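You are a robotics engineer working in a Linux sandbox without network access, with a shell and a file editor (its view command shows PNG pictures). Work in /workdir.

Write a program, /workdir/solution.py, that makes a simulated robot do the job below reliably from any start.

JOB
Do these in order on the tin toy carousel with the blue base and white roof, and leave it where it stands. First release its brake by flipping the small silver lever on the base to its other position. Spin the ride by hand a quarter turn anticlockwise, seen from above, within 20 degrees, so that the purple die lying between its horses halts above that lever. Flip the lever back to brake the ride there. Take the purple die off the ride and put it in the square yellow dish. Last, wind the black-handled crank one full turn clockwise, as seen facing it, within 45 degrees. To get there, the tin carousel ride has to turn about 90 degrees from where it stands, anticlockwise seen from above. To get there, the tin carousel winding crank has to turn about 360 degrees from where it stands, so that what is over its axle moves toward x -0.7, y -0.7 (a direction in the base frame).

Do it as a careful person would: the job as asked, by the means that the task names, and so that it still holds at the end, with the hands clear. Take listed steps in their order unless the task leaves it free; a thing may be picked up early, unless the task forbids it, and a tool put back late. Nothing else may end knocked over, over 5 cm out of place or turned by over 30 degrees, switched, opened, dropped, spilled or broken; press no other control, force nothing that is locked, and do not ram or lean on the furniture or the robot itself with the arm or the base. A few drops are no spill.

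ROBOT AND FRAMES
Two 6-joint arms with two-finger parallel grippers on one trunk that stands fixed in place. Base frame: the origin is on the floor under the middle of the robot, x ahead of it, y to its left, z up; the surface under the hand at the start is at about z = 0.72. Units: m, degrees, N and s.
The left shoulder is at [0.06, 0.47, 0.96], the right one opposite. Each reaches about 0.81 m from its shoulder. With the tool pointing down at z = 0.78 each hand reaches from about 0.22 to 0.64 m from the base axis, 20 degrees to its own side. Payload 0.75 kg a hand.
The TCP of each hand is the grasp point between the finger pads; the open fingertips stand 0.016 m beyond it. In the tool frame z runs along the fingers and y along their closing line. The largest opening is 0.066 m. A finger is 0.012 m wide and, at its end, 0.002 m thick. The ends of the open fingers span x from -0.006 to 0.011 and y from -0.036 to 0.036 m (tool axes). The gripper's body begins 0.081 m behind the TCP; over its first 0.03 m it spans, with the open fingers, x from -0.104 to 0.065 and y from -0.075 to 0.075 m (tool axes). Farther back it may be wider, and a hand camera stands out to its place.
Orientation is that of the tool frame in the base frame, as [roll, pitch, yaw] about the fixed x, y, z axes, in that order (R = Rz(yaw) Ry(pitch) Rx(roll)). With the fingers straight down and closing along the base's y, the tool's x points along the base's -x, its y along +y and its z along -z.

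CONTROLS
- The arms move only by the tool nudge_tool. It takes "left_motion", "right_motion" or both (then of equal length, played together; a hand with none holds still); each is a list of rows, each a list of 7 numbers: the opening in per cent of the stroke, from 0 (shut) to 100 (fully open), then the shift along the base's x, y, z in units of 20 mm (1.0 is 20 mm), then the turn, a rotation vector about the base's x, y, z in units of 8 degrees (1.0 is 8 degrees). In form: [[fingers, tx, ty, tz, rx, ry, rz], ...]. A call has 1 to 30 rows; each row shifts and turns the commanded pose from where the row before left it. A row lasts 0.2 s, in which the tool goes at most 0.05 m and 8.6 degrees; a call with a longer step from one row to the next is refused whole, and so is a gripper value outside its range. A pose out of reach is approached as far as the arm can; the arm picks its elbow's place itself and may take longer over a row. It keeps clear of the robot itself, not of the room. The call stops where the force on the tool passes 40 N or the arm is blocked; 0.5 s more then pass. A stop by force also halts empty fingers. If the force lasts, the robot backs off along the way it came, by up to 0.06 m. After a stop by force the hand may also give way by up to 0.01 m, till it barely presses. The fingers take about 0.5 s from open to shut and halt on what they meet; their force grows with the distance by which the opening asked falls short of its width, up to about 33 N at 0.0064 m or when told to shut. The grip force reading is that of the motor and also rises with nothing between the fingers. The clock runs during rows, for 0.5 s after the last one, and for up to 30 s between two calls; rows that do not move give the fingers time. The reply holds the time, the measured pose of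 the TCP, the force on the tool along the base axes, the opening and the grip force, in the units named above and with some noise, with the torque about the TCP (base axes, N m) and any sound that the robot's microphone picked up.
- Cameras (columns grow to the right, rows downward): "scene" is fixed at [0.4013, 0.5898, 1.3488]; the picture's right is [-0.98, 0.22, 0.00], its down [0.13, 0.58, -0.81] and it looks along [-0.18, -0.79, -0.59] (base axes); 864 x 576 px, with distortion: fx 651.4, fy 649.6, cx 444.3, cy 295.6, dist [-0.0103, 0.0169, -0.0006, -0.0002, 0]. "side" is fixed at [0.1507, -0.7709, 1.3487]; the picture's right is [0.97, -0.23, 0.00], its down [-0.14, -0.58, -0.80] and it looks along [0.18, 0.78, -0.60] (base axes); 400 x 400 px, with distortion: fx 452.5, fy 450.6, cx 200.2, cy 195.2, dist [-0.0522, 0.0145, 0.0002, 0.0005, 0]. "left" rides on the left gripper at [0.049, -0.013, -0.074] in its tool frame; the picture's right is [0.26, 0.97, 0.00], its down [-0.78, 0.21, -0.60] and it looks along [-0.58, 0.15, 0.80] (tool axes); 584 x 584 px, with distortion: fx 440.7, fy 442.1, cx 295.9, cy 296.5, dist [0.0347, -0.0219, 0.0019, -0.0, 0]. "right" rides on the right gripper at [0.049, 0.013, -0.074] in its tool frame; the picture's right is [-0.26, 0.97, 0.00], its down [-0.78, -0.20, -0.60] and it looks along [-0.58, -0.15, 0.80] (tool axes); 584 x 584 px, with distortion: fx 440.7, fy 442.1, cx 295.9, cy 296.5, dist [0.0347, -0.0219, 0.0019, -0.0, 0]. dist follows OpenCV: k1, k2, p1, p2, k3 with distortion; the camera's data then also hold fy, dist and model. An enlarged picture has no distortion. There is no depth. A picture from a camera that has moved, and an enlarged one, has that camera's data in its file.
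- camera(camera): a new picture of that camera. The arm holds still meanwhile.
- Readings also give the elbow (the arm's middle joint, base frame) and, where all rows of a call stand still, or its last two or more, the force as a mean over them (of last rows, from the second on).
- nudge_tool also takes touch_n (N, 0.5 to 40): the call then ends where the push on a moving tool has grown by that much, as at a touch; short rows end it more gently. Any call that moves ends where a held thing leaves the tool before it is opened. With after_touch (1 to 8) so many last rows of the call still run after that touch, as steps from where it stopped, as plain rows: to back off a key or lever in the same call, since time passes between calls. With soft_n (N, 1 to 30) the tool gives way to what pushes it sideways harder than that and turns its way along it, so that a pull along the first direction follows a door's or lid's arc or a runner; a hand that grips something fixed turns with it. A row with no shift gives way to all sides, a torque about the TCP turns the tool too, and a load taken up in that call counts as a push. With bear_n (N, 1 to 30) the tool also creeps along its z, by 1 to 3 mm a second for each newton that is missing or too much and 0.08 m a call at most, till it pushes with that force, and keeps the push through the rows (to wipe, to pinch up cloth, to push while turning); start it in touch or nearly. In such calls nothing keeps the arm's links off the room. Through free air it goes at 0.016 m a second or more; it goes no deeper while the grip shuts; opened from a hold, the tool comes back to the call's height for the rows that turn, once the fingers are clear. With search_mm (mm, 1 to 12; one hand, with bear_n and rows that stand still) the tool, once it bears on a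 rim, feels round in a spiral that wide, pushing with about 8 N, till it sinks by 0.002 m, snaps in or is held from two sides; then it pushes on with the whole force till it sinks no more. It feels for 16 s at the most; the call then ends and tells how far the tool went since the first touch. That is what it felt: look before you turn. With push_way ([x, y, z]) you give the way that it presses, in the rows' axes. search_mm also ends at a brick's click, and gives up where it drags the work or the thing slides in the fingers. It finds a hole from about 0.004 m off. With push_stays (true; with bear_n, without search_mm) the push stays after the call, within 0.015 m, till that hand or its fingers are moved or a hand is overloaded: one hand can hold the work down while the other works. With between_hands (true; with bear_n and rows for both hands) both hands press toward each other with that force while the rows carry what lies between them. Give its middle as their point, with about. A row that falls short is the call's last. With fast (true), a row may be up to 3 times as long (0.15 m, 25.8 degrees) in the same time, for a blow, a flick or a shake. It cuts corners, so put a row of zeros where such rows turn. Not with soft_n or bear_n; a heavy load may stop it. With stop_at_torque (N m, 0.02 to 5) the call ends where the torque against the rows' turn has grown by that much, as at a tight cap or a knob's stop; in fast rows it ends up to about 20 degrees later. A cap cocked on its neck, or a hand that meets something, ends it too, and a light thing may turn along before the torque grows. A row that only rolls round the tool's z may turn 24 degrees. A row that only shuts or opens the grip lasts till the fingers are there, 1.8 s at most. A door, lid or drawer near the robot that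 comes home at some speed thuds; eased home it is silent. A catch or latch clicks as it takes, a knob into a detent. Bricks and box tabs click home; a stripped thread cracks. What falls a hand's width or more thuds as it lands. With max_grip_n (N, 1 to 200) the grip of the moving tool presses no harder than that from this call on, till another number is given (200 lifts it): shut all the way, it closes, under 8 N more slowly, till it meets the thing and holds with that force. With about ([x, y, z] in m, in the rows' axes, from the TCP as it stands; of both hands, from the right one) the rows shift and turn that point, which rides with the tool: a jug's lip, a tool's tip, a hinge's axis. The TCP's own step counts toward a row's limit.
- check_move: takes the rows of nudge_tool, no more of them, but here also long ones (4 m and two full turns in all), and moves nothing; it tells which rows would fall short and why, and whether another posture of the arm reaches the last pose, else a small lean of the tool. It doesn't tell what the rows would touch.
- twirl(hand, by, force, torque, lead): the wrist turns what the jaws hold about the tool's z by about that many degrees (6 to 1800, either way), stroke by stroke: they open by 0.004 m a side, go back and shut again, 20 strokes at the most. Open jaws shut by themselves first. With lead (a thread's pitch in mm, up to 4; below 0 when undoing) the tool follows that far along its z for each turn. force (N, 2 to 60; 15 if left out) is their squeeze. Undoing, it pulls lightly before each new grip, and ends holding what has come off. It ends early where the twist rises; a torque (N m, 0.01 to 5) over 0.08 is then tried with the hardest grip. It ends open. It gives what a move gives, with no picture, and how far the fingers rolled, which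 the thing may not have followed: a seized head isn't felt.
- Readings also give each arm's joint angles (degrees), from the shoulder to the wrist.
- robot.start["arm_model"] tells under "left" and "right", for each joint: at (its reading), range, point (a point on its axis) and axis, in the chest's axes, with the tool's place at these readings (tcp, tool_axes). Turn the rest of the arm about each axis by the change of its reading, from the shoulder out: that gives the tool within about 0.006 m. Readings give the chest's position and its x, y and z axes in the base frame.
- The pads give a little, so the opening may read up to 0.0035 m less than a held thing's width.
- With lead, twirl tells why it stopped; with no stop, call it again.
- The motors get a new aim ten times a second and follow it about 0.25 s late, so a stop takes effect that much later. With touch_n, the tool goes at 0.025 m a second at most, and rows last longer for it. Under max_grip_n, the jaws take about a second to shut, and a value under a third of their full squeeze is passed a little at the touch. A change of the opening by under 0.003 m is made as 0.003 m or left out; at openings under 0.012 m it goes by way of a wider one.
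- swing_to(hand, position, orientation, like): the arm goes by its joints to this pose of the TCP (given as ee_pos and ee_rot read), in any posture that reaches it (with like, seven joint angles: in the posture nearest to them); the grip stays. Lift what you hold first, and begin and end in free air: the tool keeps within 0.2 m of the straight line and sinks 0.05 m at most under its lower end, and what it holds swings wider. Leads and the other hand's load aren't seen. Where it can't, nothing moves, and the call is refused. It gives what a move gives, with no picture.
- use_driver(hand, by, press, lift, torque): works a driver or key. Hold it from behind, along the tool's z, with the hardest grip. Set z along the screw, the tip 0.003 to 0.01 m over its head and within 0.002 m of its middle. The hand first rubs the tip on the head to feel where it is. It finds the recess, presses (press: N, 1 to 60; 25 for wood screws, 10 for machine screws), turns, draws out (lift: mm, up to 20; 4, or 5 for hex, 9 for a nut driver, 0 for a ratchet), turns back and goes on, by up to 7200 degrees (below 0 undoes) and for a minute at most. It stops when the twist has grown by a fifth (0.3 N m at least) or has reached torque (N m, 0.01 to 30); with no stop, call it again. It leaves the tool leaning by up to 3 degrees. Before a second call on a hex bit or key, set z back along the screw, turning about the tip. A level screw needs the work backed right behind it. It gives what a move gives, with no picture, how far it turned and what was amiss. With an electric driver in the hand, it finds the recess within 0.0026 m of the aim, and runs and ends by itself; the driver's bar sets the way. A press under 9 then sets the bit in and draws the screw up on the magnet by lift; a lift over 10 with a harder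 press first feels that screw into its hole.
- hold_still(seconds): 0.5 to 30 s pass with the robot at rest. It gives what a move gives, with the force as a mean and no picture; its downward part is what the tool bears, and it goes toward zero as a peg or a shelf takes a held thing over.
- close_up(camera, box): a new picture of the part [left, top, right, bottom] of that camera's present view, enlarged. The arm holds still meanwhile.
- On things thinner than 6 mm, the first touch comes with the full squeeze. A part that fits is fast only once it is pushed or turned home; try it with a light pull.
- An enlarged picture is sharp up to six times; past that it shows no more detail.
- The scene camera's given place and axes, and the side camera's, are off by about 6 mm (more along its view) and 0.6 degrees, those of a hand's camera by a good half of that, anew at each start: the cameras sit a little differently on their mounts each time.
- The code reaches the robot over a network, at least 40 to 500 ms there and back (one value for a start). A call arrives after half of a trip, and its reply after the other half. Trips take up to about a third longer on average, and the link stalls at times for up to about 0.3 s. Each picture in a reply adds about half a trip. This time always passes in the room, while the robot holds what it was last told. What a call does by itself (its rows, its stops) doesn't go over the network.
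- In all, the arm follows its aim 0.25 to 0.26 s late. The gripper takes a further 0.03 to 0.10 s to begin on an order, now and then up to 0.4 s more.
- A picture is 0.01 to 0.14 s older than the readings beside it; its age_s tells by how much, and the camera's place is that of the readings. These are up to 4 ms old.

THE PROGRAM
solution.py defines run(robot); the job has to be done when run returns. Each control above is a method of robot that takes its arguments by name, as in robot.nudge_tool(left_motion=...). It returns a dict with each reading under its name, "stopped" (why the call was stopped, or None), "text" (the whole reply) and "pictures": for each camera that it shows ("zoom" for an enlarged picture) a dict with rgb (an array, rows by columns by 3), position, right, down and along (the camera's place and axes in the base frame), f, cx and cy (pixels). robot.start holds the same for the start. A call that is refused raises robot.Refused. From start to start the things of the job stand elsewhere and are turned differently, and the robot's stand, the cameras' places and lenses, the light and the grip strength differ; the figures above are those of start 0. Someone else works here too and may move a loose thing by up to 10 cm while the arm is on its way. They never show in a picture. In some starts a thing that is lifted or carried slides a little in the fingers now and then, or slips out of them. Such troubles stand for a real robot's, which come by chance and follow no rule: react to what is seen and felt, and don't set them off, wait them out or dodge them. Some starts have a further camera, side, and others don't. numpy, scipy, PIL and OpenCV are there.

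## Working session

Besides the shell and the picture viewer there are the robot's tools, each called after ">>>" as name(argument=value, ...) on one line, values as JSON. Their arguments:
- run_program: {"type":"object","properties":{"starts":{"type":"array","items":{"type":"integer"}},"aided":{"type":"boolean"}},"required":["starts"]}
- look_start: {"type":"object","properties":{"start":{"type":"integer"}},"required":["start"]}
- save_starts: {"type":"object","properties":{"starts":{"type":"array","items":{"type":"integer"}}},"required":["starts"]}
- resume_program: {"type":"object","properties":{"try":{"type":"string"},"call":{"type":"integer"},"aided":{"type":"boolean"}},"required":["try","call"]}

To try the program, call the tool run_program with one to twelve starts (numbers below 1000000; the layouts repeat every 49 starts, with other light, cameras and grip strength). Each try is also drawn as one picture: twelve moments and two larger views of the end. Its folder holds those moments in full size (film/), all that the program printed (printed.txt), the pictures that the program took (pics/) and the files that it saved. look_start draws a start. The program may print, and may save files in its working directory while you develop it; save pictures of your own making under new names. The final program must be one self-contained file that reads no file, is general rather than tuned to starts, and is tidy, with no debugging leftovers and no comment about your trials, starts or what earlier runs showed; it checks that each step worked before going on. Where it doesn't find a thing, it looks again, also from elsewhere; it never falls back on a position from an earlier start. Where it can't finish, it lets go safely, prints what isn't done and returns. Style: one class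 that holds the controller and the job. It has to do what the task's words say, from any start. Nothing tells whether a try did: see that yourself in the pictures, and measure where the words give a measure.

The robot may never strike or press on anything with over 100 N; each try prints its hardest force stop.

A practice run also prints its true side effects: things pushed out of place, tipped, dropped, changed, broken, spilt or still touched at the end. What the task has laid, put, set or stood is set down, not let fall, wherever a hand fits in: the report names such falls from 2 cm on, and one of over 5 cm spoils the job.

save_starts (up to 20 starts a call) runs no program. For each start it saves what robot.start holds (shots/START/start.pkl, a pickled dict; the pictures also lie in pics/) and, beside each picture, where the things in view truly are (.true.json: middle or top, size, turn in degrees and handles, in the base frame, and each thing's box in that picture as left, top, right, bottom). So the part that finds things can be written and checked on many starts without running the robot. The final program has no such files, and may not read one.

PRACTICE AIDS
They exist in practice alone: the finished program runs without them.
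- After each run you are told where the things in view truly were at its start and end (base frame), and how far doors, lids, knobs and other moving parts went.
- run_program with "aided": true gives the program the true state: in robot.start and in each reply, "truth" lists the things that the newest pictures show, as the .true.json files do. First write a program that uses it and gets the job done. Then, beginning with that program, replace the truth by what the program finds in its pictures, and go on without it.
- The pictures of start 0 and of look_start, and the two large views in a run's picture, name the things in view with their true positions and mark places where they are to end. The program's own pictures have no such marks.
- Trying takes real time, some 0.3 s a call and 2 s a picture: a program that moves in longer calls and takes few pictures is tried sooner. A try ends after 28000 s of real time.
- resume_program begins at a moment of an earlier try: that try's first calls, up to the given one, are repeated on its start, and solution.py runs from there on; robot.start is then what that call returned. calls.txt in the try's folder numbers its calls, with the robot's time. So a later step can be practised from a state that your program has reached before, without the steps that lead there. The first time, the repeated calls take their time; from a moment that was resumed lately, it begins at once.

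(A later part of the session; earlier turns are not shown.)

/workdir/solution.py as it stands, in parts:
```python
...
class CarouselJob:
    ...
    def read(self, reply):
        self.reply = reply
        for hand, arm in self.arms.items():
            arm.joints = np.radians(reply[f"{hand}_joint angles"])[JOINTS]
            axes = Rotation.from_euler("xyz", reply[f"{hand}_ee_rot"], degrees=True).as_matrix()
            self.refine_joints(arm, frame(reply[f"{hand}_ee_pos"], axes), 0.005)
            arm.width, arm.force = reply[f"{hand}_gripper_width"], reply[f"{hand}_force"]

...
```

```bash
cd /workdir/dev; cat > t99.py <<'E'
import sys
L=[l.split() for l in open(f'/workdir/runs/{sys.argv[1]}/calls.txt')]
t=[0]+[float(l[1]) for l in L]
print(' '.join(('\n%s:'%l[0] if l[3][0]=='c' else 's' if l[3][0]=='s' else '%.1f'%(t[i+1]-t[i])) for i,l in enumerate(L)))
E
python t99.py 070_start7028 | awk 'NF>3'
```

```text
3: 2.5 s s 
8: s s 1.6 s s 
15: 2.6 s s 
21: 1.4 1.2 1.2 1.2 1.1 2.4 s s s s 
34: 2.4 1.2 1.2 1.2 1.2 1.2 1.1 1.8 2.0 1.6 2.0 s s 1.8 s s s s 
54: 2.6 s s s 1.6 1.7 1.8 1.8 1.8 1.7 1.8 2.0 s s s s 
72: 2.8 s s s s 
81: 2.4 1.2 1.2 1.2 1.1 1.8 2.6 2.0 s s s s 
103: s s 5.9 s s s 
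110: 3.2 1.2 1.2 
117: 2.0 1.8 1.2 1.1 1.4 2.6 7.5 
125: 2.2 1.6 1.8 2.0 s 
132: 2.0 s s 
137: 2.6 s s s s 
145: 1.5 1.2 1.1 1.2 1.2 1.2 1.2 3.9 s s s 1.5 
158: 2.6 1.8 2.6 1.8 1.7 3.9 s s 1.6 
168: 2.9 1.7 2.6 1.6 1.8 s s 1.6 
177: 2.8 1.8 2.6 2.6 1.8 s s s 1.6 
187: 2.6 0.9 2.6 1.8 1.7 1.2 1.2 1.2 1.1 1.2 1.2 1.2 1.1 1.2 s s s s 1.6 
207: 2.8 1.2 1.1 1.8 2.8 1.7 1.8 s s 1.6 
218: 2.5 1.8 2.5 1.8 1.8 s s 1.5 
227: 2.5 1.8 2.6 2.0 1.8 3.0 s s s 1.6 
238: 2.8 1.8 2.7 1.6 1.8 2.0 s s 1.5 
248: 2.6 1.8 2.5 1.6 1.8 1.3 2.0 s s 1.8 s s s s 
264: s s 2.0 s s 
```

>>> run_program(starts=[7037,7038,7039,7040,7041,7042,7043,7044,7045,7046])

```text
start 7037: the program ran to its end; ended at 443 s after 272 calls; force stops 0; side effects: none; picture: runs/071_start7037/film.png
truly, at the start (base frame, m): tin carousel brake lever middle [0.38, -0.049, 0.763], turned to -0.0 degrees (shut 0.0, open 50.0); tin carousel ride middle [0.52, -0.05, 0.95], turned to 0.0 degrees (shut 0.0, open 360.0); game die middle [0.518, -0.018, 0.843], turned -140.0 degrees; finished badge dish middle [0.469, -0.416, 0.732], turned -95.0 degrees; tin carousel winding crank middle [0.404, 0.066, 0.744], turned to -0.0 degrees (shut 0.0, open 360.0); tin carousel middle [0.52, -0.05, 0.773], turned -135.0 degrees
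truly, at the end (base frame, m): tin carousel brake lever middle [0.381, -0.048, 0.763], turned to -0.0 degrees (shut 0.0, open 50.0); tin carousel ride middle [0.52, -0.05, 0.95], turned to 90.3 degrees (shut 0.0, open 360.0); game die middle [0.465, -0.41, 0.733], turned -74.0 degrees; finished badge dish middle [0.472, -0.416, 0.732], turned -95.0 degrees; tin carousel winding crank middle [0.402, 0.064, 0.744], turned to 353.0 degrees (shut 0.0, open 360.0); toy truck middle [0.33, -0.61, 0.733], turned -140.0 degrees
truly, parts that move: tin carousel brake lever turns from 0 (shut) to 50 (open) degrees: -0 at the start, -0 to 50 on the way, -0 at the end; tin carousel ride turns from 0 (shut) to 360 (open) degrees: 0 at the start, -1.7 to 90.3 on the way, 90.3 at the end; tin carousel winding crank turns from 0 (shut) to 360 (open) degrees: -0 at the start, -0.1 to 353 on the way, 353 at the end
The job is done.

start 7038: the program ran to its end; ended at 522 s after 261 calls; force stops 0; side effects: none; picture: runs/071_start7038/film.png
truly, at the start (base frame, m): tin carousel brake lever middle [0.43, 0.001, 0.763], turned to -0.0 degrees (shut 0.0, open 50.0); tin carousel ride middle [0.57, 0.0, 0.95], turned to 0.0 degrees (shut 0.0, open 360.0); game die middle [0.575, 0.049, 0.843], turned 41.0 degrees; finished badge dish middle [0.406, -0.26, 0.732], turned 2.0 degrees; tin carousel winding crank middle [0.454, 0.116, 0.744], turned to -0.0 degrees (shut 0.0, open 360.0); tin carousel middle [0.57, 0.0, 0.773], turned -135.0 degrees
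truly, at the end (base frame, m): tin carousel brake lever middle [0.429, 0.001, 0.763], turned to -0.0 degrees (shut 0.0, open 50.0); tin carousel ride middle [0.569, 0.001, 0.95], turned to 89.3 degrees (shut 0.0, open 360.0); game die middle [0.397, -0.257, 0.733], turned 133.0 degrees; finished badge dish middle [0.406, -0.26, 0.732], turned 2.0 degrees; tin carousel winding crank middle [0.447, 0.11, 0.745], turned to 346.4 degrees (shut 0.0, open 360.0); toy truck middle [0.38, -0.56, 0.733], turned -140.0 degrees
truly, parts that move: tin carousel brake lever turns from 0 (shut) to 50 (open) degrees: -0 at the start, -0 to 50 on the way, -0 at the end; tin carousel ride turns from 0 (shut) to 360 (open) degrees: 0 at the start, -1.2 to 89.7 on the way, 89.3 at the end; tin carousel winding crank turns from 0 (shut) to 360 (open) degrees: -0 at the start, -0 to 346.4 on the way, 346.4 at the end
The job is done.

start 7039: the program ran to its end; ended at 452 s after 285 calls; force stops 0; side effects: none; picture: runs/071_start7039/film.png
truly, at the start (base frame, m): tin carousel brake lever middle [0.33, -0.049, 0.763], turned to -0.0 degrees (shut 0.0, open 50.0); tin carousel ride middle [0.47, -0.05, 0.95], turned to 0.0 degrees (shut 0.0, open 360.0); game die middle [0.489, 0.022, 0.843], turned 165.0 degrees; finished badge dish middle [0.345, -0.429, 0.732], turned 142.0 degrees; tin carousel winding crank middle [0.354, 0.066, 0.744], turned to -0.0 degrees (shut 0.0, open 360.0); tin carousel middle [0.47, -0.05, 0.773], turned -135.0 degrees
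truly, at the end (base frame, m): tin carousel brake lever middle [0.328, -0.05, 0.763], turned to -0.0 degrees (shut 0.0, open 50.0); tin carousel ride middle [0.468, -0.048, 0.95], turned to 88.6 degrees (shut 0.0, open 360.0); game die middle [0.351, -0.432, 0.733], turned -130.0 degrees; finished badge dish middle [0.345, -0.429, 0.732], turned 142.0 degrees; tin carousel winding crank middle [0.345, 0.061, 0.745], turned to 348.7 degrees (shut 0.0, open 360.0); toy truck middle [0.28, -0.61, 0.733], turned -140.0 degrees
truly, parts that move: tin carousel brake lever turns from 0 (shut) to 50 (open) degrees: -0 at the start, -0 to 50 on the way, -0 at the end; tin carousel ride turns from 0 (shut) to 360 (open) degrees: 0 at the start, -0.8 to 89.5 on the way, 88.6 at the end; tin carousel winding crank turns from 0 (shut) to 360 (open) degrees: -0 at the start, -0.3 to 348.7 on the way, 348.7 at the end
The job is done.

start 7040: the program ran to its end; ended at 599 s after 297 calls; force stops 0; side effects: none; picture: runs/071_start7040/film.png
truly, at the start (base frame, m): tin carousel brake lever middle [0.38, -0.099, 0.763], turned to -0.0 degrees (shut 0.0, open 50.0); tin carousel ride middle [0.52, -0.1, 0.95], turned to 0.0 degrees (shut 0.0, open 360.0); game die middle [0.533, -0.004, 0.843], turned 7.0 degrees; finished badge dish middle [0.535, -0.45, 0.732], turned -170.0 degrees; tin carousel winding crank middle [0.404, 0.016, 0.744], turned to -0.0 degrees (shut 0.0, open 360.0); tin carousel middle [0.52, -0.1, 0.773], turned -135.0 degrees
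truly, at the end (base frame, m): tin carousel brake lever middle [0.381, -0.097, 0.763], turned to -0.0 degrees (shut 0.0, open 50.0); tin carousel ride middle [0.521, -0.099, 0.95], turned to 89.8 degrees (shut 0.0, open 360.0); game die middle [0.539, -0.448, 0.733], turned 69.0 degrees; finished badge dish middle [0.535, -0.45, 0.732], turned -170.0 degrees; tin carousel winding crank middle [0.403, 0.015, 0.744], turned to 353.4 degrees (shut 0.0, open 360.0)
truly, parts that move: tin carousel brake lever turns from 0 (shut) to 50 (open) degrees: -0 at the start, -0 to 50 on the way, -0 at the end; tin carousel ride turns from 0 (shut) to 360 (open) degrees: 0 at the start, -0.8 to 89.8 on the way, 89.8 at the end; tin carousel winding crank turns from 0 (shut) to 360 (open) degrees: -0 at the start, -0 to 353.4 on the way, 353.4 at the end
The job is done.

start 7041: the program ran to its end; ended at 457 s after 266 calls; force stops 0; side effects: none; picture: runs/071_start7041/film.png
truly, at the start (base frame, m): tin carousel brake lever middle [0.38, -0.049, 0.763], turned to -0.0 degrees (shut 0.0, open 50.0); tin carousel ride middle [0.52, -0.05, 0.95], turned to 0.0 degrees (shut 0.0, open 360.0); game die middle [0.509, 0.018, 0.843], turned -134.0 degrees; finished badge dish middle [0.438, -0.435, 0.732], turned 15.0 degrees; tin carousel winding crank middle [0.404, 0.066, 0.744], turned to -0.0 degrees (shut 0.0, open 360.0); tin carousel middle [0.52, -0.05, 0.773], turned -135.0 degrees
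truly, at the end (base frame, m): tin carousel brake lever middle [0.38, -0.049, 0.763], turned to -0.0 degrees (shut 0.0, open 50.0); tin carousel ride middle [0.52, -0.05, 0.95], turned to 87.6 degrees (shut 0.0, open 360.0); game die middle [0.43, -0.431, 0.733], turned -47.0 degrees; finished badge dish middle [0.438, -0.435, 0.732], turned 15.0 degrees; tin carousel winding crank middle [0.401, 0.063, 0.744], turned to 354.6 degrees (shut 0.0, open 360.0); toy truck middle [0.33, -0.61, 0.733], turned -140.0 degrees
truly, parts that move: tin carousel brake lever turns from 0 (shut) to 50 (open) degrees: -0 at the start, -0 to 50 on the way, -0 at the end; tin carousel ride turns from 0 (shut) to 360 (open) degrees: 0 at the start, -1 to 87.7 on the way, 87.6 at the end; tin carousel winding crank turns from 0 (shut) to 360 (open) degrees: -0 at the start, -0 to 354.6 on the way, 354.6 at the end
The job is done.

start 7042: the program ran to its end; ended at 498 s after 259 calls; force stops 0; side effects: none; picture: runs/071_start7042/film.png
truly, at the start (base frame, m): tin carousel brake lever middle [0.38, -0.049, 0.763], turned to -0.0 degrees (shut 0.0, open 50.0); tin carousel ride middle [0.52, -0.05, 0.95], turned to -0.0 degrees (shut 0.0, open 360.0); game die middle [0.539, 0.01, 0.843], turned 156.0 degrees; finished badge dish middle [0.343, -0.344, 0.732], turned 103.0 degrees; tin carousel winding crank middle [0.404, 0.066, 0.744], turned to 0.0 degrees (shut 0.0, open 360.0); tin carousel middle [0.52, -0.05, 0.773], turned -135.0 degrees
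truly, at the end (base frame, m): tin carousel brake lever middle [0.38, -0.049, 0.763], turned to -0.0 degrees (shut 0.0, open 50.0); tin carousel ride middle [0.52, -0.05, 0.95], turned to 88.2 degrees (shut 0.0, open 360.0); game die middle [0.35, -0.348, 0.733], turned -90.0 degrees; finished badge dish middle [0.343, -0.344, 0.732], turned 103.0 degrees; tin carousel winding crank middle [0.4, 0.062, 0.744], turned to 350.2 degrees (shut 0.0, open 360.0); toy truck middle [0.33, -0.61, 0.733], turned -140.0 degrees
truly, parts that move: tin carousel brake lever turns from 0 (shut) to 50 (open) degrees: -0 at the start, -0 to 50 on the way, -0 at the end; tin carousel ride turns from 0 (shut) to 360 (open) degrees: -0 at the start, -1.3 to 88.3 on the way, 88.2 at the end; tin carousel winding crank turns from 0 (shut) to 360 (open) degrees: 0 at the start, 0 to 350.2 on the way, 350.2 at the end
The job is done.

start 7043: the program ran to its end; ended at 454 s after 279 calls; force stops 0; side effects: none; picture: runs/071_start7043/film.png
truly, at the start (base frame, m): tin carousel brake lever middle [0.38, -0.049, 0.763], turned to -0.0 degrees (shut 0.0, open 50.0); tin carousel ride middle [0.52, -0.05, 0.95], turned to 0.0 degrees (shut 0.0, open 360.0); game die middle [0.537, 0.012, 0.843], turned -99.0 degrees; finished badge dish middle [0.374, -0.354, 0.732], turned 45.0 degrees; tin carousel winding crank middle [0.404, 0.066, 0.744], turned to -0.0 degrees (shut 0.0, open 360.0); tin carousel middle [0.52, -0.05, 0.773], turned -135.0 degrees
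truly, at the end (base frame, m): tin carousel brake lever middle [0.379, -0.05, 0.763], turned to -0.0 degrees (shut 0.0, open 50.0); tin carousel ride middle [0.519, -0.049, 0.95], turned to 82.8 degrees (shut 0.0, open 360.0); game die middle [0.372, -0.356, 0.733], turned 40.0 degrees; finished badge dish middle [0.374, -0.354, 0.732], turned 45.0 degrees; tin carousel winding crank middle [0.401, 0.064, 0.744], turned to 357.8 degrees (shut 0.0, open 360.0); toy truck middle [0.33, -0.61, 0.733], turned -140.0 degrees
truly, parts that move: tin carousel brake lever turns from 0 (shut) to 50 (open) degrees: -0 at the start, -0 to 50 on the way, -0 at the end; tin carousel ride turns from 0 (shut) to 360 (open) degrees: 0 at the start, -2 to 84.2 on the way, 82.8 at the end; tin carousel winding crank turns from 0 (shut) to 360 (open) degrees: -0 at the start, -0.4 to 357.8 on the way, 357.8 at the end
The job is done.

start 7044: the program ran to its end; ended at 529 s after 311 calls; force stops 0; side effects: none; picture: runs/071_start7044/film.png
truly, at the start (base frame, m): tin carousel brake lever middle [0.38, 0.051, 0.763], turned to -0.0 degrees (shut 0.0, open 50.0); tin carousel ride middle [0.52, 0.05, 0.95], turned to 0.0 degrees (shut 0.0, open 360.0); game die middle [0.503, 0.08, 0.843], turned -42.0 degrees; finished badge dish middle [0.548, -0.294, 0.732], turned 129.0 degrees; tin carousel winding crank middle [0.404, 0.166, 0.744], turned to -0.0 degrees (shut 0.0, open 360.0); tin carousel middle [0.52, 0.05, 0.773], turned -135.0 degrees
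truly, at the end (base frame, m): tin carousel brake lever middle [0.379, 0.051, 0.763], turned to -0.0 degrees (shut 0.0, open 50.0); tin carousel ride middle [0.519, 0.053, 0.95], turned to 89.0 degrees (shut 0.0, open 360.0); game die middle [0.554, -0.294, 0.733], turned 42.0 degrees; finished badge dish middle [0.548, -0.294, 0.732], turned 129.0 degrees; tin carousel winding crank middle [0.398, 0.164, 0.744], turned to 355.6 degrees (shut 0.0, open 360.0); toy truck middle [0.33, -0.51, 0.733], turned -140.0 degrees; toy robot middle [0.36, -0.67, 0.786], turned -90.0 degrees
truly, parts that move: tin carousel brake lever turns from 0 (shut) to 50 (open) degrees: -0 at the start, -0 to 50 on the way, -0 at the end; tin carousel ride turns from 0 (shut) to 360 (open) degrees: 0 at the start, -1.5 to 91.4 on the way, 89 at the end; tin carousel winding crank turns from 0 (shut) to 360 (open) degrees: -0 at the start, -0.4 to 355.6 on the way, 355.6 at the end
The job is done.

start 7045: the program ran to its end; ended at 475 s after 286 calls; force stops 0; side effects: none; picture: runs/071_start7045/film.png
truly, at the start (base frame, m): tin carousel brake lever middle [0.38, 0.001, 0.763], turned to -0.0 degrees (shut 0.0, open 50.0); tin carousel ride middle [0.52, 0.0, 0.95], turned to 0.0 degrees (shut 0.0, open 360.0); game die middle [0.533, 0.095, 0.843], turned -41.0 degrees; finished badge dish middle [0.481, -0.314, 0.732], turned 97.0 degrees; tin carousel winding crank middle [0.404, 0.116, 0.744], turned to -0.0 degrees (shut 0.0, open 360.0); tin carousel middle [0.52, 0.0, 0.773], turned -135.0 degrees
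truly, at the end (base frame, m): tin carousel brake lever middle [0.378, 0.0, 0.763], turned to -0.0 degrees (shut 0.0, open 50.0); tin carousel ride middle [0.518, 0.002, 0.95], turned to 87.3 degrees (shut 0.0, open 360.0); game die middle [0.481, -0.308, 0.733], turned -21.0 degrees; finished badge dish middle [0.481, -0.314, 0.732], turned 97.0 degrees; tin carousel winding crank middle [0.396, 0.112, 0.744], turned to 352.5 degrees (shut 0.0, open 360.0); toy truck middle [0.33, -0.56, 0.733], turned -140.0 degrees; toy robot middle [0.36, -0.72, 0.786], turned -90.0 degrees
truly, parts that move: tin carousel brake lever turns from 0 (shut) to 50 (open) degrees: -0 at the start, -0 to 50 on the way, -0 at the end; tin carousel ride turns from 0 (shut) to 360 (open) degrees: 0 at the start, -1.4 to 88.1 on the way, 87.3 at the end; tin carousel winding crank turns from 0 (shut) to 360 (open) degrees: -0 at the start, -1.1 to 352.5 on the way, 352.5 at the end
The job is done.

start 7046: the program ran to its end; ended at 466 s after 269 calls; force stops 0; side effects: none; picture: runs/071_start7046/film.png
truly, at the start (base frame, m): tin carousel brake lever middle [0.38, 0.001, 0.763], turned to -0.0 degrees (shut 0.0, open 50.0); tin carousel ride middle [0.52, 0.0, 0.95], turned to 0.0 degrees (shut 0.0, open 360.0); game die middle [0.538, 0.042, 0.843], turned -18.0 degrees; finished badge dish middle [0.356, -0.307, 0.732], turned 64.0 degrees; tin carousel winding crank middle [0.404, 0.116, 0.744], turned to -0.0 degrees (shut 0.0, open 360.0); tin carousel middle [0.52, 0.0, 0.773], turned -135.0 degrees
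truly, at the end (base frame, m): tin carousel brake lever middle [0.379, 0.0, 0.763], turned to -0.0 degrees (shut 0.0, open 50.0); tin carousel ride middle [0.519, 0.0, 0.95], turned to 88.6 degrees (shut 0.0, open 360.0); game die middle [0.361, -0.308, 0.733], turned 47.0 degrees; finished badge dish middle [0.361, -0.306, 0.732], turned 64.0 degrees; tin carousel winding crank middle [0.401, 0.114, 0.744], turned to 357.7 degrees (shut 0.0, open 360.0); toy truck middle [0.33, -0.56, 0.733], turned -140.0 degrees; toy robot middle [0.36, -0.72, 0.786], turned -90.0 degrees
truly, parts that move: tin carousel brake lever turns from 0 (shut) to 50 (open) degrees: -0 at the start, -0 to 50 on the way, -0 at the end; tin carousel ride turns from 0 (shut) to 360 (open) degrees: 0 at the start, -1.1 to 89 on the way, 88.6 at the end; tin carousel winding crank turns from 0 (shut) to 360 (open) degrees: -0 at the start, -0 to 357.7 on the way, 357.7 at the end
The job is done.
```

>>> run_program(starts=[7024,7047,7048,7049,7050,7051,7052,7053,7054,7055])

```text
start 7024: the program ran to its end; ended at 577 s after 300 calls; force stops 0; side effects: none; picture: runs/072_start7024/film.png
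truly, at the start (base frame, m): tin carousel brake lever middle [0.38, 0.051, 0.763], turned to -0.0 degrees (shut 0.0, open 50.0); tin carousel ride middle [0.52, 0.05, 0.95], turned to -0.0 degrees (shut 0.0, open 360.0); game die middle [0.51, 0.074, 0.843], turned -145.0 degrees; finished badge dish middle [0.387, -0.341, 0.732], turned 43.0 degrees; tin carousel winding crank middle [0.404, 0.166, 0.744], turned to 0.0 degrees (shut 0.0, open 360.0); tin carousel middle [0.52, 0.05, 0.773], turned -135.0 degrees
truly, at the end (base frame, m): tin carousel brake lever middle [0.378, 0.05, 0.763], turned to -0.0 degrees (shut 0.0, open 50.0); tin carousel ride middle [0.518, 0.052, 0.95], turned to 92.1 degrees (shut 0.0, open 360.0); game die middle [0.385, -0.341, 0.733], turned -83.0 degrees; finished badge dish middle [0.387, -0.341, 0.732], turned 43.0 degrees; tin carousel winding crank middle [0.396, 0.163, 0.744], turned to 354.5 degrees (shut 0.0, open 360.0); toy truck middle [0.33, -0.51, 0.733], turned -140.0 degrees; toy robot middle [0.36, -0.67, 0.786], turned -90.0 degrees; soft dusting brush middle [0.48, -0.57, 0.74], turned -90.0 degrees
truly, parts that move: tin carousel brake lever turns from 0 (shut) to 50 (open) degrees: -0 at the start, -0 to 50 on the way, -0 at the end; tin carousel ride turns from 0 (shut) to 360 (open) degrees: -0 at the start, -1.7 to 94 on the way, 92.1 at the end; tin carousel winding crank turns from 0 (shut) to 360 (open) degrees: 0 at the start, -0.4 to 354.5 on the way, 354.5 at the end
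The job is done.

start 7047: the program ran to its end; ended at 500 s after 269 calls; force stops 0; side effects: none; picture: runs/072_start7047/film.png
truly, at the start (base frame, m): tin carousel brake lever middle [0.38, -0.049, 0.763], turned to -0.0 degrees (shut 0.0, open 50.0); tin carousel ride middle [0.52, -0.05, 0.95], turned to 0.0 degrees (shut 0.0, open 360.0); game die middle [0.51, -0.009, 0.843], turned -179.0 degrees; finished badge dish middle [0.308, -0.352, 0.732], turned 132.0 degrees; tin carousel winding crank middle [0.404, 0.066, 0.744], turned to -0.0 degrees (shut 0.0, open 360.0); tin carousel middle [0.52, -0.05, 0.773], turned -135.0 degrees
truly, at the end (base frame, m): tin carousel brake lever middle [0.38, -0.049, 0.763], turned to -0.0 degrees (shut 0.0, open 50.0); tin carousel ride middle [0.52, -0.05, 0.95], turned to 90.6 degrees (shut 0.0, open 360.0); game die middle [0.31, -0.357, 0.733], turned -150.0 degrees; finished badge dish middle [0.309, -0.352, 0.732], turned 132.0 degrees; tin carousel winding crank middle [0.401, 0.063, 0.744], turned to 352.5 degrees (shut 0.0, open 360.0); toy truck middle [0.33, -0.61, 0.733], turned -140.0 degrees
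truly, parts that move: tin carousel brake lever turns from 0 (shut) to 50 (open) degrees: -0 at the start, -0 to 50 on the way, -0 at the end; tin carousel ride turns from 0 (shut) to 360 (open) degrees: 0 at the start, -1.3 to 90.6 on the way, 90.6 at the end; tin carousel winding crank turns from 0 (shut) to 360 (open) degrees: -0 at the start, -0.4 to 352.5 on the way, 352.5 at the end
The job is done.

start 7048: the program ran to its end; ended at 445 s after 282 calls; force stops 0; side effects: none; picture: runs/072_start7048/film.png
truly, at the start (base frame, m): tin carousel brake lever middle [0.43, -0.049, 0.763], turned to -0.0 degrees (shut 0.0, open 50.0); tin carousel ride middle [0.57, -0.05, 0.95], turned to 0.0 degrees (shut 0.0, open 360.0); game die middle [0.586, -0.014, 0.843], turned -5.0 degrees; finished badge dish middle [0.399, -0.342, 0.732], turned -83.0 degrees; tin carousel winding crank middle [0.454, 0.066, 0.744], turned to -0.0 degrees (shut 0.0, open 360.0); tin carousel middle [0.57, -0.05, 0.773], turned -135.0 degrees
truly, at the end (base frame, m): tin carousel brake lever middle [0.43, -0.049, 0.763], turned to -0.0 degrees (shut 0.0, open 50.0); tin carousel ride middle [0.57, -0.05, 0.95], turned to 88.3 degrees (shut 0.0, open 360.0); game die middle [0.392, -0.335, 0.733], turned 69.0 degrees; finished badge dish middle [0.4, -0.342, 0.732], turned -83.0 degrees; tin carousel winding crank middle [0.452, 0.064, 0.744], turned to 356.3 degrees (shut 0.0, open 360.0); toy truck middle [0.38, -0.61, 0.733], turned -140.0 degrees
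truly, parts that move: tin carousel brake lever turns from 0 (shut) to 50 (open) degrees: -0 at the start, -0 to 50 on the way, -0 at the end; tin carousel ride turns from 0 (shut) to 360 (open) degrees: 0 at the start, -0.4 to 89.1 on the way, 88.3 at the end; tin carousel winding crank turns from 0 (shut) to 360 (open) degrees: -0 at the start, -0.1 to 356.3 on the way, 356.3 at the end
The job is done.

start 7049: the program ran to its end; ended at 454 s after 266 calls; force stops 0; side effects: none; picture: runs/072_start7049/film.png
truly, at the start (base frame, m): tin carousel brake lever middle [0.38, 0.001, 0.763], turned to -0.0 degrees (shut 0.0, open 50.0); tin carousel ride middle [0.52, 0.0, 0.95], turned to 0.0 degrees (shut 0.0, open 360.0); game die middle [0.508, 0.092, 0.843], turned 164.0 degrees; finished badge dish middle [0.396, -0.294, 0.732], turned -68.0 degrees; tin carousel winding crank middle [0.404, 0.116, 0.744], turned to -0.0 degrees (shut 0.0, open 360.0); tin carousel middle [0.52, 0.0, 0.773], turned -135.0 degrees
truly, at the end (base frame, m): tin carousel brake lever middle [0.379, 0.0, 0.763], turned to -0.0 degrees (shut 0.0, open 50.0); tin carousel ride middle [0.519, 0.0, 0.95], turned to 91.4 degrees (shut 0.0, open 360.0); game die middle [0.389, -0.285, 0.733], turned -110.0 degrees; finished badge dish middle [0.396, -0.294, 0.732], turned -68.0 degrees; tin carousel winding crank middle [0.399, 0.113, 0.744], turned to 356.8 degrees (shut 0.0, open 360.0); toy truck middle [0.33, -0.56, 0.733], turned -140.0 degrees; toy robot middle [0.36, -0.72, 0.786], turned -90.0 degrees
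truly, parts that move: tin carousel brake lever turns from 0 (shut) to 50 (open) degrees: -0 at the start, -0 to 50 on the way, -0 at the end; tin carousel ride turns from 0 (shut) to 360 (open) degrees: 0 at the start, -1.1 to 91.9 on the way, 91.4 at the end; tin carousel winding crank turns from 0 (shut) to 360 (open) degrees: -0 at the start, -0.9 to 356.8 on the way, 356.8 at the end
The job is done.

start 7050: the program ran to its end; ended at 442 s after 278 calls; force stops 0; side effects: none; picture: runs/072_start7050/film.png
truly, at the start (base frame, m): tin carousel brake lever middle [0.38, -0.099, 0.763], turned to -0.0 degrees (shut 0.0, open 50.0); tin carousel ride middle [0.52, -0.1, 0.95], turned to 0.0 degrees (shut 0.0, open 360.0); game die middle [0.521, -0.071, 0.843], turned -91.0 degrees; finished badge dish middle [0.528, -0.43, 0.732], turned 136.0 degrees; tin carousel winding crank middle [0.404, 0.016, 0.744], turned to -0.0 degrees (shut 0.0, open 360.0); tin carousel middle [0.52, -0.1, 0.773], turned -135.0 degrees
truly, at the end (base frame, m): tin carousel brake lever middle [0.38, -0.099, 0.763], turned to -0.0 degrees (shut 0.0, open 50.0); tin carousel ride middle [0.52, -0.1, 0.95], turned to 91.6 degrees (shut 0.0, open 360.0); game die middle [0.521, -0.426, 0.733], turned -21.0 degrees; finished badge dish middle [0.528, -0.43, 0.732], turned 136.0 degrees; tin carousel winding crank middle [0.399, 0.011, 0.745], turned to 348.5 degrees (shut 0.0, open 360.0); toy truck middle [0.33, -0.66, 0.733], turned -140.0 degrees
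truly, parts that move: tin carousel brake lever turns from 0 (shut) to 50 (open) degrees: -0 at the start, -0 to 50 on the way, -0 at the end; tin carousel ride turns from 0 (shut) to 360 (open) degrees: 0 at the start, -1.1 to 91.7 on the way, 91.6 at the end; tin carousel winding crank turns from 0 (shut) to 360 (open) degrees: -0 at the start, -0 to 348.5 on the way, 348.5 at the end
The job is done.

start 7051: the program ran to its end; ended at 528 s after 293 calls; force stops 0; side effects: none; picture: runs/072_start7051/film.png
truly, at the start (base frame, m): tin carousel brake lever middle [0.43, -0.049, 0.763], turned to -0.0 degrees (shut 0.0, open 50.0); tin carousel ride middle [0.57, -0.05, 0.95], turned to -0.0 degrees (shut 0.0, open 360.0); game die middle [0.578, 0.023, 0.843], turned 90.0 degrees; finished badge dish middle [0.427, -0.382, 0.732], turned -168.0 degrees; tin carousel winding crank middle [0.454, 0.066, 0.744], turned to 0.0 degrees (shut 0.0, open 360.0); tin carousel middle [0.57, -0.05, 0.773], turned -135.0 degrees
truly, at the end (base frame, m): tin carousel brake lever middle [0.431, -0.049, 0.763], turned to -0.0 degrees (shut 0.0, open 50.0); tin carousel ride middle [0.571, -0.05, 0.95], turned to 89.6 degrees (shut 0.0, open 360.0); game die middle [0.418, -0.376, 0.733], turned 161.0 degrees; finished badge dish middle [0.427, -0.382, 0.732], turned -168.0 degrees; tin carousel winding crank middle [0.454, 0.065, 0.744], turned to 357.2 degrees (shut 0.0, open 360.0); toy truck middle [0.38, -0.61, 0.733], turned -140.0 degrees
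truly, parts that move: tin carousel brake lever turns from 0 (shut) to 50 (open) degrees: -0 at the start, -0 to 50 on the way, -0 at the end; tin carousel ride turns from 0 (shut) to 360 (open) degrees: -0 at the start, -1.7 to 89.7 on the way, 89.6 at the end; tin carousel winding crank turns from 0 (shut) to 360 (open) degrees: 0 at the start, 0 to 357.2 on the way, 357.2 at the end
The job is done.

start 7052: the program ran to its end; ended at 448 s after 272 calls; force stops 0; side effects: none; picture: runs/072_start7052/film.png
truly, at the start (base frame, m): tin carousel brake lever middle [0.43, -0.049, 0.763], turned to -0.0 degrees (shut 0.0, open 50.0); tin carousel ride middle [0.57, -0.05, 0.95], turned to -0.0 degrees (shut 0.0, open 360.0); game die middle [0.575, 0.054, 0.843], turned 82.0 degrees; finished badge dish middle [0.379, -0.332, 0.732], turned -46.0 degrees; tin carousel winding crank middle [0.454, 0.066, 0.744], turned to 0.0 degrees (shut 0.0, open 360.0); tin carousel middle [0.57, -0.05, 0.773], turned -135.0 degrees
truly, at the end (base frame, m): tin carousel brake lever middle [0.429, -0.05, 0.763], turned to -0.0 degrees (shut 0.0, open 50.0); tin carousel ride middle [0.569, -0.05, 0.95], turned to 85.3 degrees (shut 0.0, open 360.0); game die middle [0.368, -0.324, 0.733], turned 160.0 degrees; finished badge dish middle [0.38, -0.331, 0.732], turned -46.0 degrees; tin carousel winding crank middle [0.45, 0.063, 0.744], turned to 356.2 degrees (shut 0.0, open 360.0); toy truck middle [0.38, -0.61, 0.733], turned -140.0 degrees
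truly, parts that move: tin carousel brake lever turns from 0 (shut) to 50 (open) degrees: -0 at the start, -0 to 50 on the way, -0 at the end; tin carousel ride turns from 0 (shut) to 360 (open) degrees: -0 at the start, -1.6 to 85.8 on the way, 85.3 at the end; tin carousel winding crank turns from 0 (shut) to 360 (open) degrees: 0 at the start, 0 to 356.2 on the way, 356.2 at the end
The job is done.

start 7053: the program ran to its end; ended at 481 s after 289 calls; force stops 0; side effects: none; picture: runs/072_start7053/film.png
truly, at the start (base frame, m): tin carousel brake lever middle [0.43, -0.049, 0.763], turned to -0.0 degrees (shut 0.0, open 50.0); tin carousel ride middle [0.57, -0.05, 0.95], turned to -0.0 degrees (shut 0.0, open 360.0); game die middle [0.57, 0.004, 0.843], turned -46.0 degrees; finished badge dish middle [0.508, -0.449, 0.732], turned -121.0 degrees; tin carousel winding crank middle [0.454, 0.066, 0.744], turned to 0.0 degrees (shut 0.0, open 360.0); tin carousel middle [0.57, -0.05, 0.773], turned -135.0 degrees
truly, at the end (base frame, m): tin carousel brake lever middle [0.429, -0.049, 0.763], turned to -0.0 degrees (shut 0.0, open 50.0); tin carousel ride middle [0.569, -0.049, 0.95], turned to 90.1 degrees (shut 0.0, open 360.0); game die middle [0.502, -0.441, 0.733], turned -41.0 degrees; finished badge dish middle [0.508, -0.449, 0.732], turned -121.0 degrees; tin carousel winding crank middle [0.45, 0.063, 0.744], turned to 353.8 degrees (shut 0.0, open 360.0); toy truck middle [0.38, -0.61, 0.733], turned -140.0 degrees
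truly, parts that move: tin carousel brake lever turns from 0 (shut) to 50 (open) degrees: -0 at the start, -0 to 50 on the way, -0 at the end; tin carousel ride turns from 0 (shut) to 360 (open) degrees: -0 at the start, -0.9 to 90.3 on the way, 90.1 at the end; tin carousel winding crank turns from 0 (shut) to 360 (open) degrees: 0 at the start, 0 to 353.8 on the way, 353.8 at the end
The job is done.

start 7054: the program ran to its end; ended at 480 s after 261 calls; force stops 0; side effects: none; picture: runs/072_start7054/film.png
truly, at the start (base frame, m): tin carousel brake lever middle [0.43, 0.001, 0.763], turned to -0.0 degrees (shut 0.0, open 50.0); tin carousel ride middle [0.57, 0.0, 0.95], turned to 0.0 degrees (shut 0.0, open 360.0); game die middle [0.564, 0.067, 0.843], turned -125.0 degrees; finished badge dish middle [0.461, -0.404, 0.732], turned -71.0 degrees; tin carousel winding crank middle [0.454, 0.116, 0.744], turned to -0.0 degrees (shut 0.0, open 360.0); tin carousel middle [0.57, 0.0, 0.773], turned -135.0 degrees
truly, at the end (base frame, m): tin carousel brake lever middle [0.429, 0.0, 0.763], turned to -0.0 degrees (shut 0.0, open 50.0); tin carousel ride middle [0.569, 0.0, 0.95], turned to 88.8 degrees (shut 0.0, open 360.0); game die middle [0.448, -0.402, 0.733], turned -26.0 degrees; finished badge dish middle [0.461, -0.404, 0.732], turned -71.0 degrees; tin carousel winding crank middle [0.449, 0.111, 0.744], turned to 351.4 degrees (shut 0.0, open 360.0); toy truck middle [0.38, -0.56, 0.733], turned -140.0 degrees
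truly, parts that move: tin carousel brake lever turns from 0 (shut) to 50 (open) degrees: -0 at the start, -0 to 50 on the way, -0 at the end; tin carousel ride turns from 0 (shut) to 360 (open) degrees: 0 at the start, -0.7 to 89.4 on the way, 88.8 at the end; tin carousel winding crank turns from 0 (shut) to 360 (open) degrees: -0 at the start, -0 to 351.4 on the way, 351.4 at the end
The job is done.

start 7055: the program ran to its end; ended at 496 s after 269 calls; force stops 1, the hardest at 41 N; side effects: none; picture: runs/072_start7055/film.png
truly, at the start (base frame, m): tin carousel brake lever middle [0.38, -0.049, 0.763], turned to -0.0 degrees (shut 0.0, open 50.0); tin carousel ride middle [0.52, -0.05, 0.95], turned to 0.0 degrees (shut 0.0, open 360.0); game die middle [0.518, -0.003, 0.843], turned 127.0 degrees; finished badge dish middle [0.363, -0.35, 0.732], turned 27.0 degrees; tin carousel winding crank middle [0.404, 0.066, 0.744], turned to -0.0 degrees (shut 0.0, open 360.0); tin carousel middle [0.52, -0.05, 0.773], turned -135.0 degrees
truly, at the end (base frame, m): tin carousel brake lever middle [0.38, -0.049, 0.763], turned to -0.0 degrees (shut 0.0, open 50.0); tin carousel ride middle [0.52, -0.05, 0.95], turned to 86.9 degrees (shut 0.0, open 360.0); game die middle [0.357, -0.341, 0.733], turned 175.0 degrees; finished badge dish middle [0.363, -0.35, 0.732], turned 27.0 degrees; tin carousel winding crank middle [0.401, 0.063, 0.744], turned to 354.0 degrees (shut 0.0, open 360.0); toy truck middle [0.33, -0.61, 0.733], turned -140.0 degrees
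truly, parts that move: tin carousel brake lever turns from 0 (shut) to 50 (open) degrees: -0 at the start, -0 to 50 on the way, -0 at the end; tin carousel ride turns from 0 (shut) to 360 (open) degrees: 0 at the start, -0.7 to 87 on the way, 86.9 at the end; tin carousel winding crank turns from 0 (shut) to 360 (open) degrees: -0 at the start, -0.5 to 354 on the way, 354 at the end
The job is done.
```

```bash
cd /workdir; cmp solution.py bak/final_v4.py && echo final_v4-in-place; grep -c -i -E "DEV|debug|pickle|truth|open\(" solution.py; grep -n "^class \|^def run" solution.py
```

```text
final_v4-in-place
0
521:class Unfinished(Exception):
525:class CarouselJob:
1564:def run(robot):
```

```bash
cd /workdir; cmp solution.py runs/072_start7055/solution.py && echo "solution.py is the tested file"; cd dev; python t99.py 072_start7055 | awk 'NF>3'
```

```text
solution.py is the tested file
7: s s s s 
13: 2.8 s s 
19: 1.7 1.5 1.4 1.4 1.4 1.4 2.7 s s s s 
33: 2.8 1.4 1.4 1.5 1.5 1.4 1.5 2.0 2.2 1.8 2.3 s s 2.5 s s s s 
53: 3.1 s s s 2.0 2.0 2.0 2.1 2.0 2.0 2.2 3.1 s s s s 
71: 3.2 s s s s 
79: 2.8 1.5 1.4 1.4 2.0 2.9 2.8 s s s s 
102: s s 5.9 s s s 
109: 3.9 1.5 1.4 1.4 
116: 2.6 2.0 1.4 1.4 1.9 2.9 6.5 
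124: 2.6 1.7 2.0 2.5 s 
135: 3.0 s s 
141: 1.8 1.4 1.4 1.4 1.4 1.5 1.4 3.4 s s s 1.9 
154: 3.0 2.0 2.8 2.0 2.1 3.4 s s 1.8 
164: 2.9 2.1 2.8 2.0 2.1 3.2 s s 1.8 
174: 3.1 1.2 2.8 2.9 2.0 1.4 1.4 1.4 1.4 1.5 1.4 1.4 1.4 s s 1.7 1.4 
192: 3.0 2.0 2.9 2.0 2.0 s s s s 1.9 
203: 2.9 2.0 2.8 2.1 2.0 s s s 2.0 
213: 2.9 2.1 2.8 2.0 2.0 s s s 1.8 
223: 2.8 2.1 2.8 2.0 2.0 3.2 s s 1.8 
233: 2.9 2.2 2.9 2.1 2.0 3.1 s s 1.9 
243: 3.1 2.0 2.9 2.0 2.1 1.6 2.2 s s s 2.1 s s s s 
260: s s 3.1 s s 
```

```bash
cd /workdir && cmp solution.py bak/final_v4.py && echo identical && python -c "import ast;ast.parse(open('solution.py').read());print('parses')" && wc -l solution.py && grep -n "^class \|^def " solution.py && grep -n "open(\|truth\|pickle\|imwrite\|np.load" solution.py; ls -t | head
```

```text
identical
parses
1565 solution.py
38:def frame(position=(0, 0, 0), axes=np.eye(3)):
44:def turn(axis, degrees):
48:def apply(pose, points):
52:def inverse(pose):
56:def displaced(pose, step):
61:def step_between(start, end):
65:def polar(radius, azimuth, z=0.0):
69:def azimuth_of(point):
73:def wrapped(degrees, period=360):
77:def tool_pose(position, heading, pitch, roll=0):
82:def pad_pose(point, heading, pitch, roll, depth):
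87:def pad_point(pose, depth):
91:def grid(*axes):
95:def box(low, high):
99:def rounded_box(low, high, chamfer):
103:def prism(radius, bottom, top, sides, top_radius=None):
108:def placed(pose, solids):
128:def lever_frame(angle):
133:def crank_frame(angle):
138:def carousel(lever, ride, crank):
142:def unlit(solids):
147:def fingers(width, margin=0.0):
155:def make_view(picture, gains=1):
186:def project(view, points):
191:def sample(image, pixels):
195:def hidden(points, hulls):
206:def outlines(view, solids, spacing=7):
233:def find_edges(view, solids, reach):
250:def fit(view, build, guess, prior, covariance, reaches):
276:def shift_scores(view, solids, shifts, gap, spacing=14):
289:def scan(view, build, values, gap=3):
295:def in_sight(view, points, solids=()):
303:def colour_at(view, colour, points, solids=()):
308:def silhouette(view, solids):
317:def patches(view, colour, gap, screens):
326:def spot(view, colour, corners, height, allowed, screens=(), least_share=0.25):
364:def make_arm(start, hand):
375:def chain(arm, joints):
388:def forward(arm, joints):
392:def solve(arm, pose, seed):
407:def straight(start, end, spacing=0.01):
414:def around(start, end, berth, haste):
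425:def track(arm, poses, joints):
435:def postures(arm, pose):
456:def signed_angle(first, second, axis):
462:def shell(low, high, spacing=0.012):
474:def finger_points(width):
482:def link_points(arm, joints):
488:def box_distance(points, low, high):
493:def body_distance(points):
502:def shape_distance(points, pose, shape):
508:def horse_distance(points, ride):
521:class Unfinished(Exception):
525:class CarouselJob:
1564:def run(robot):
runs
dev
bak
__pycache__
solution.py
src
shots
pics
start0
```

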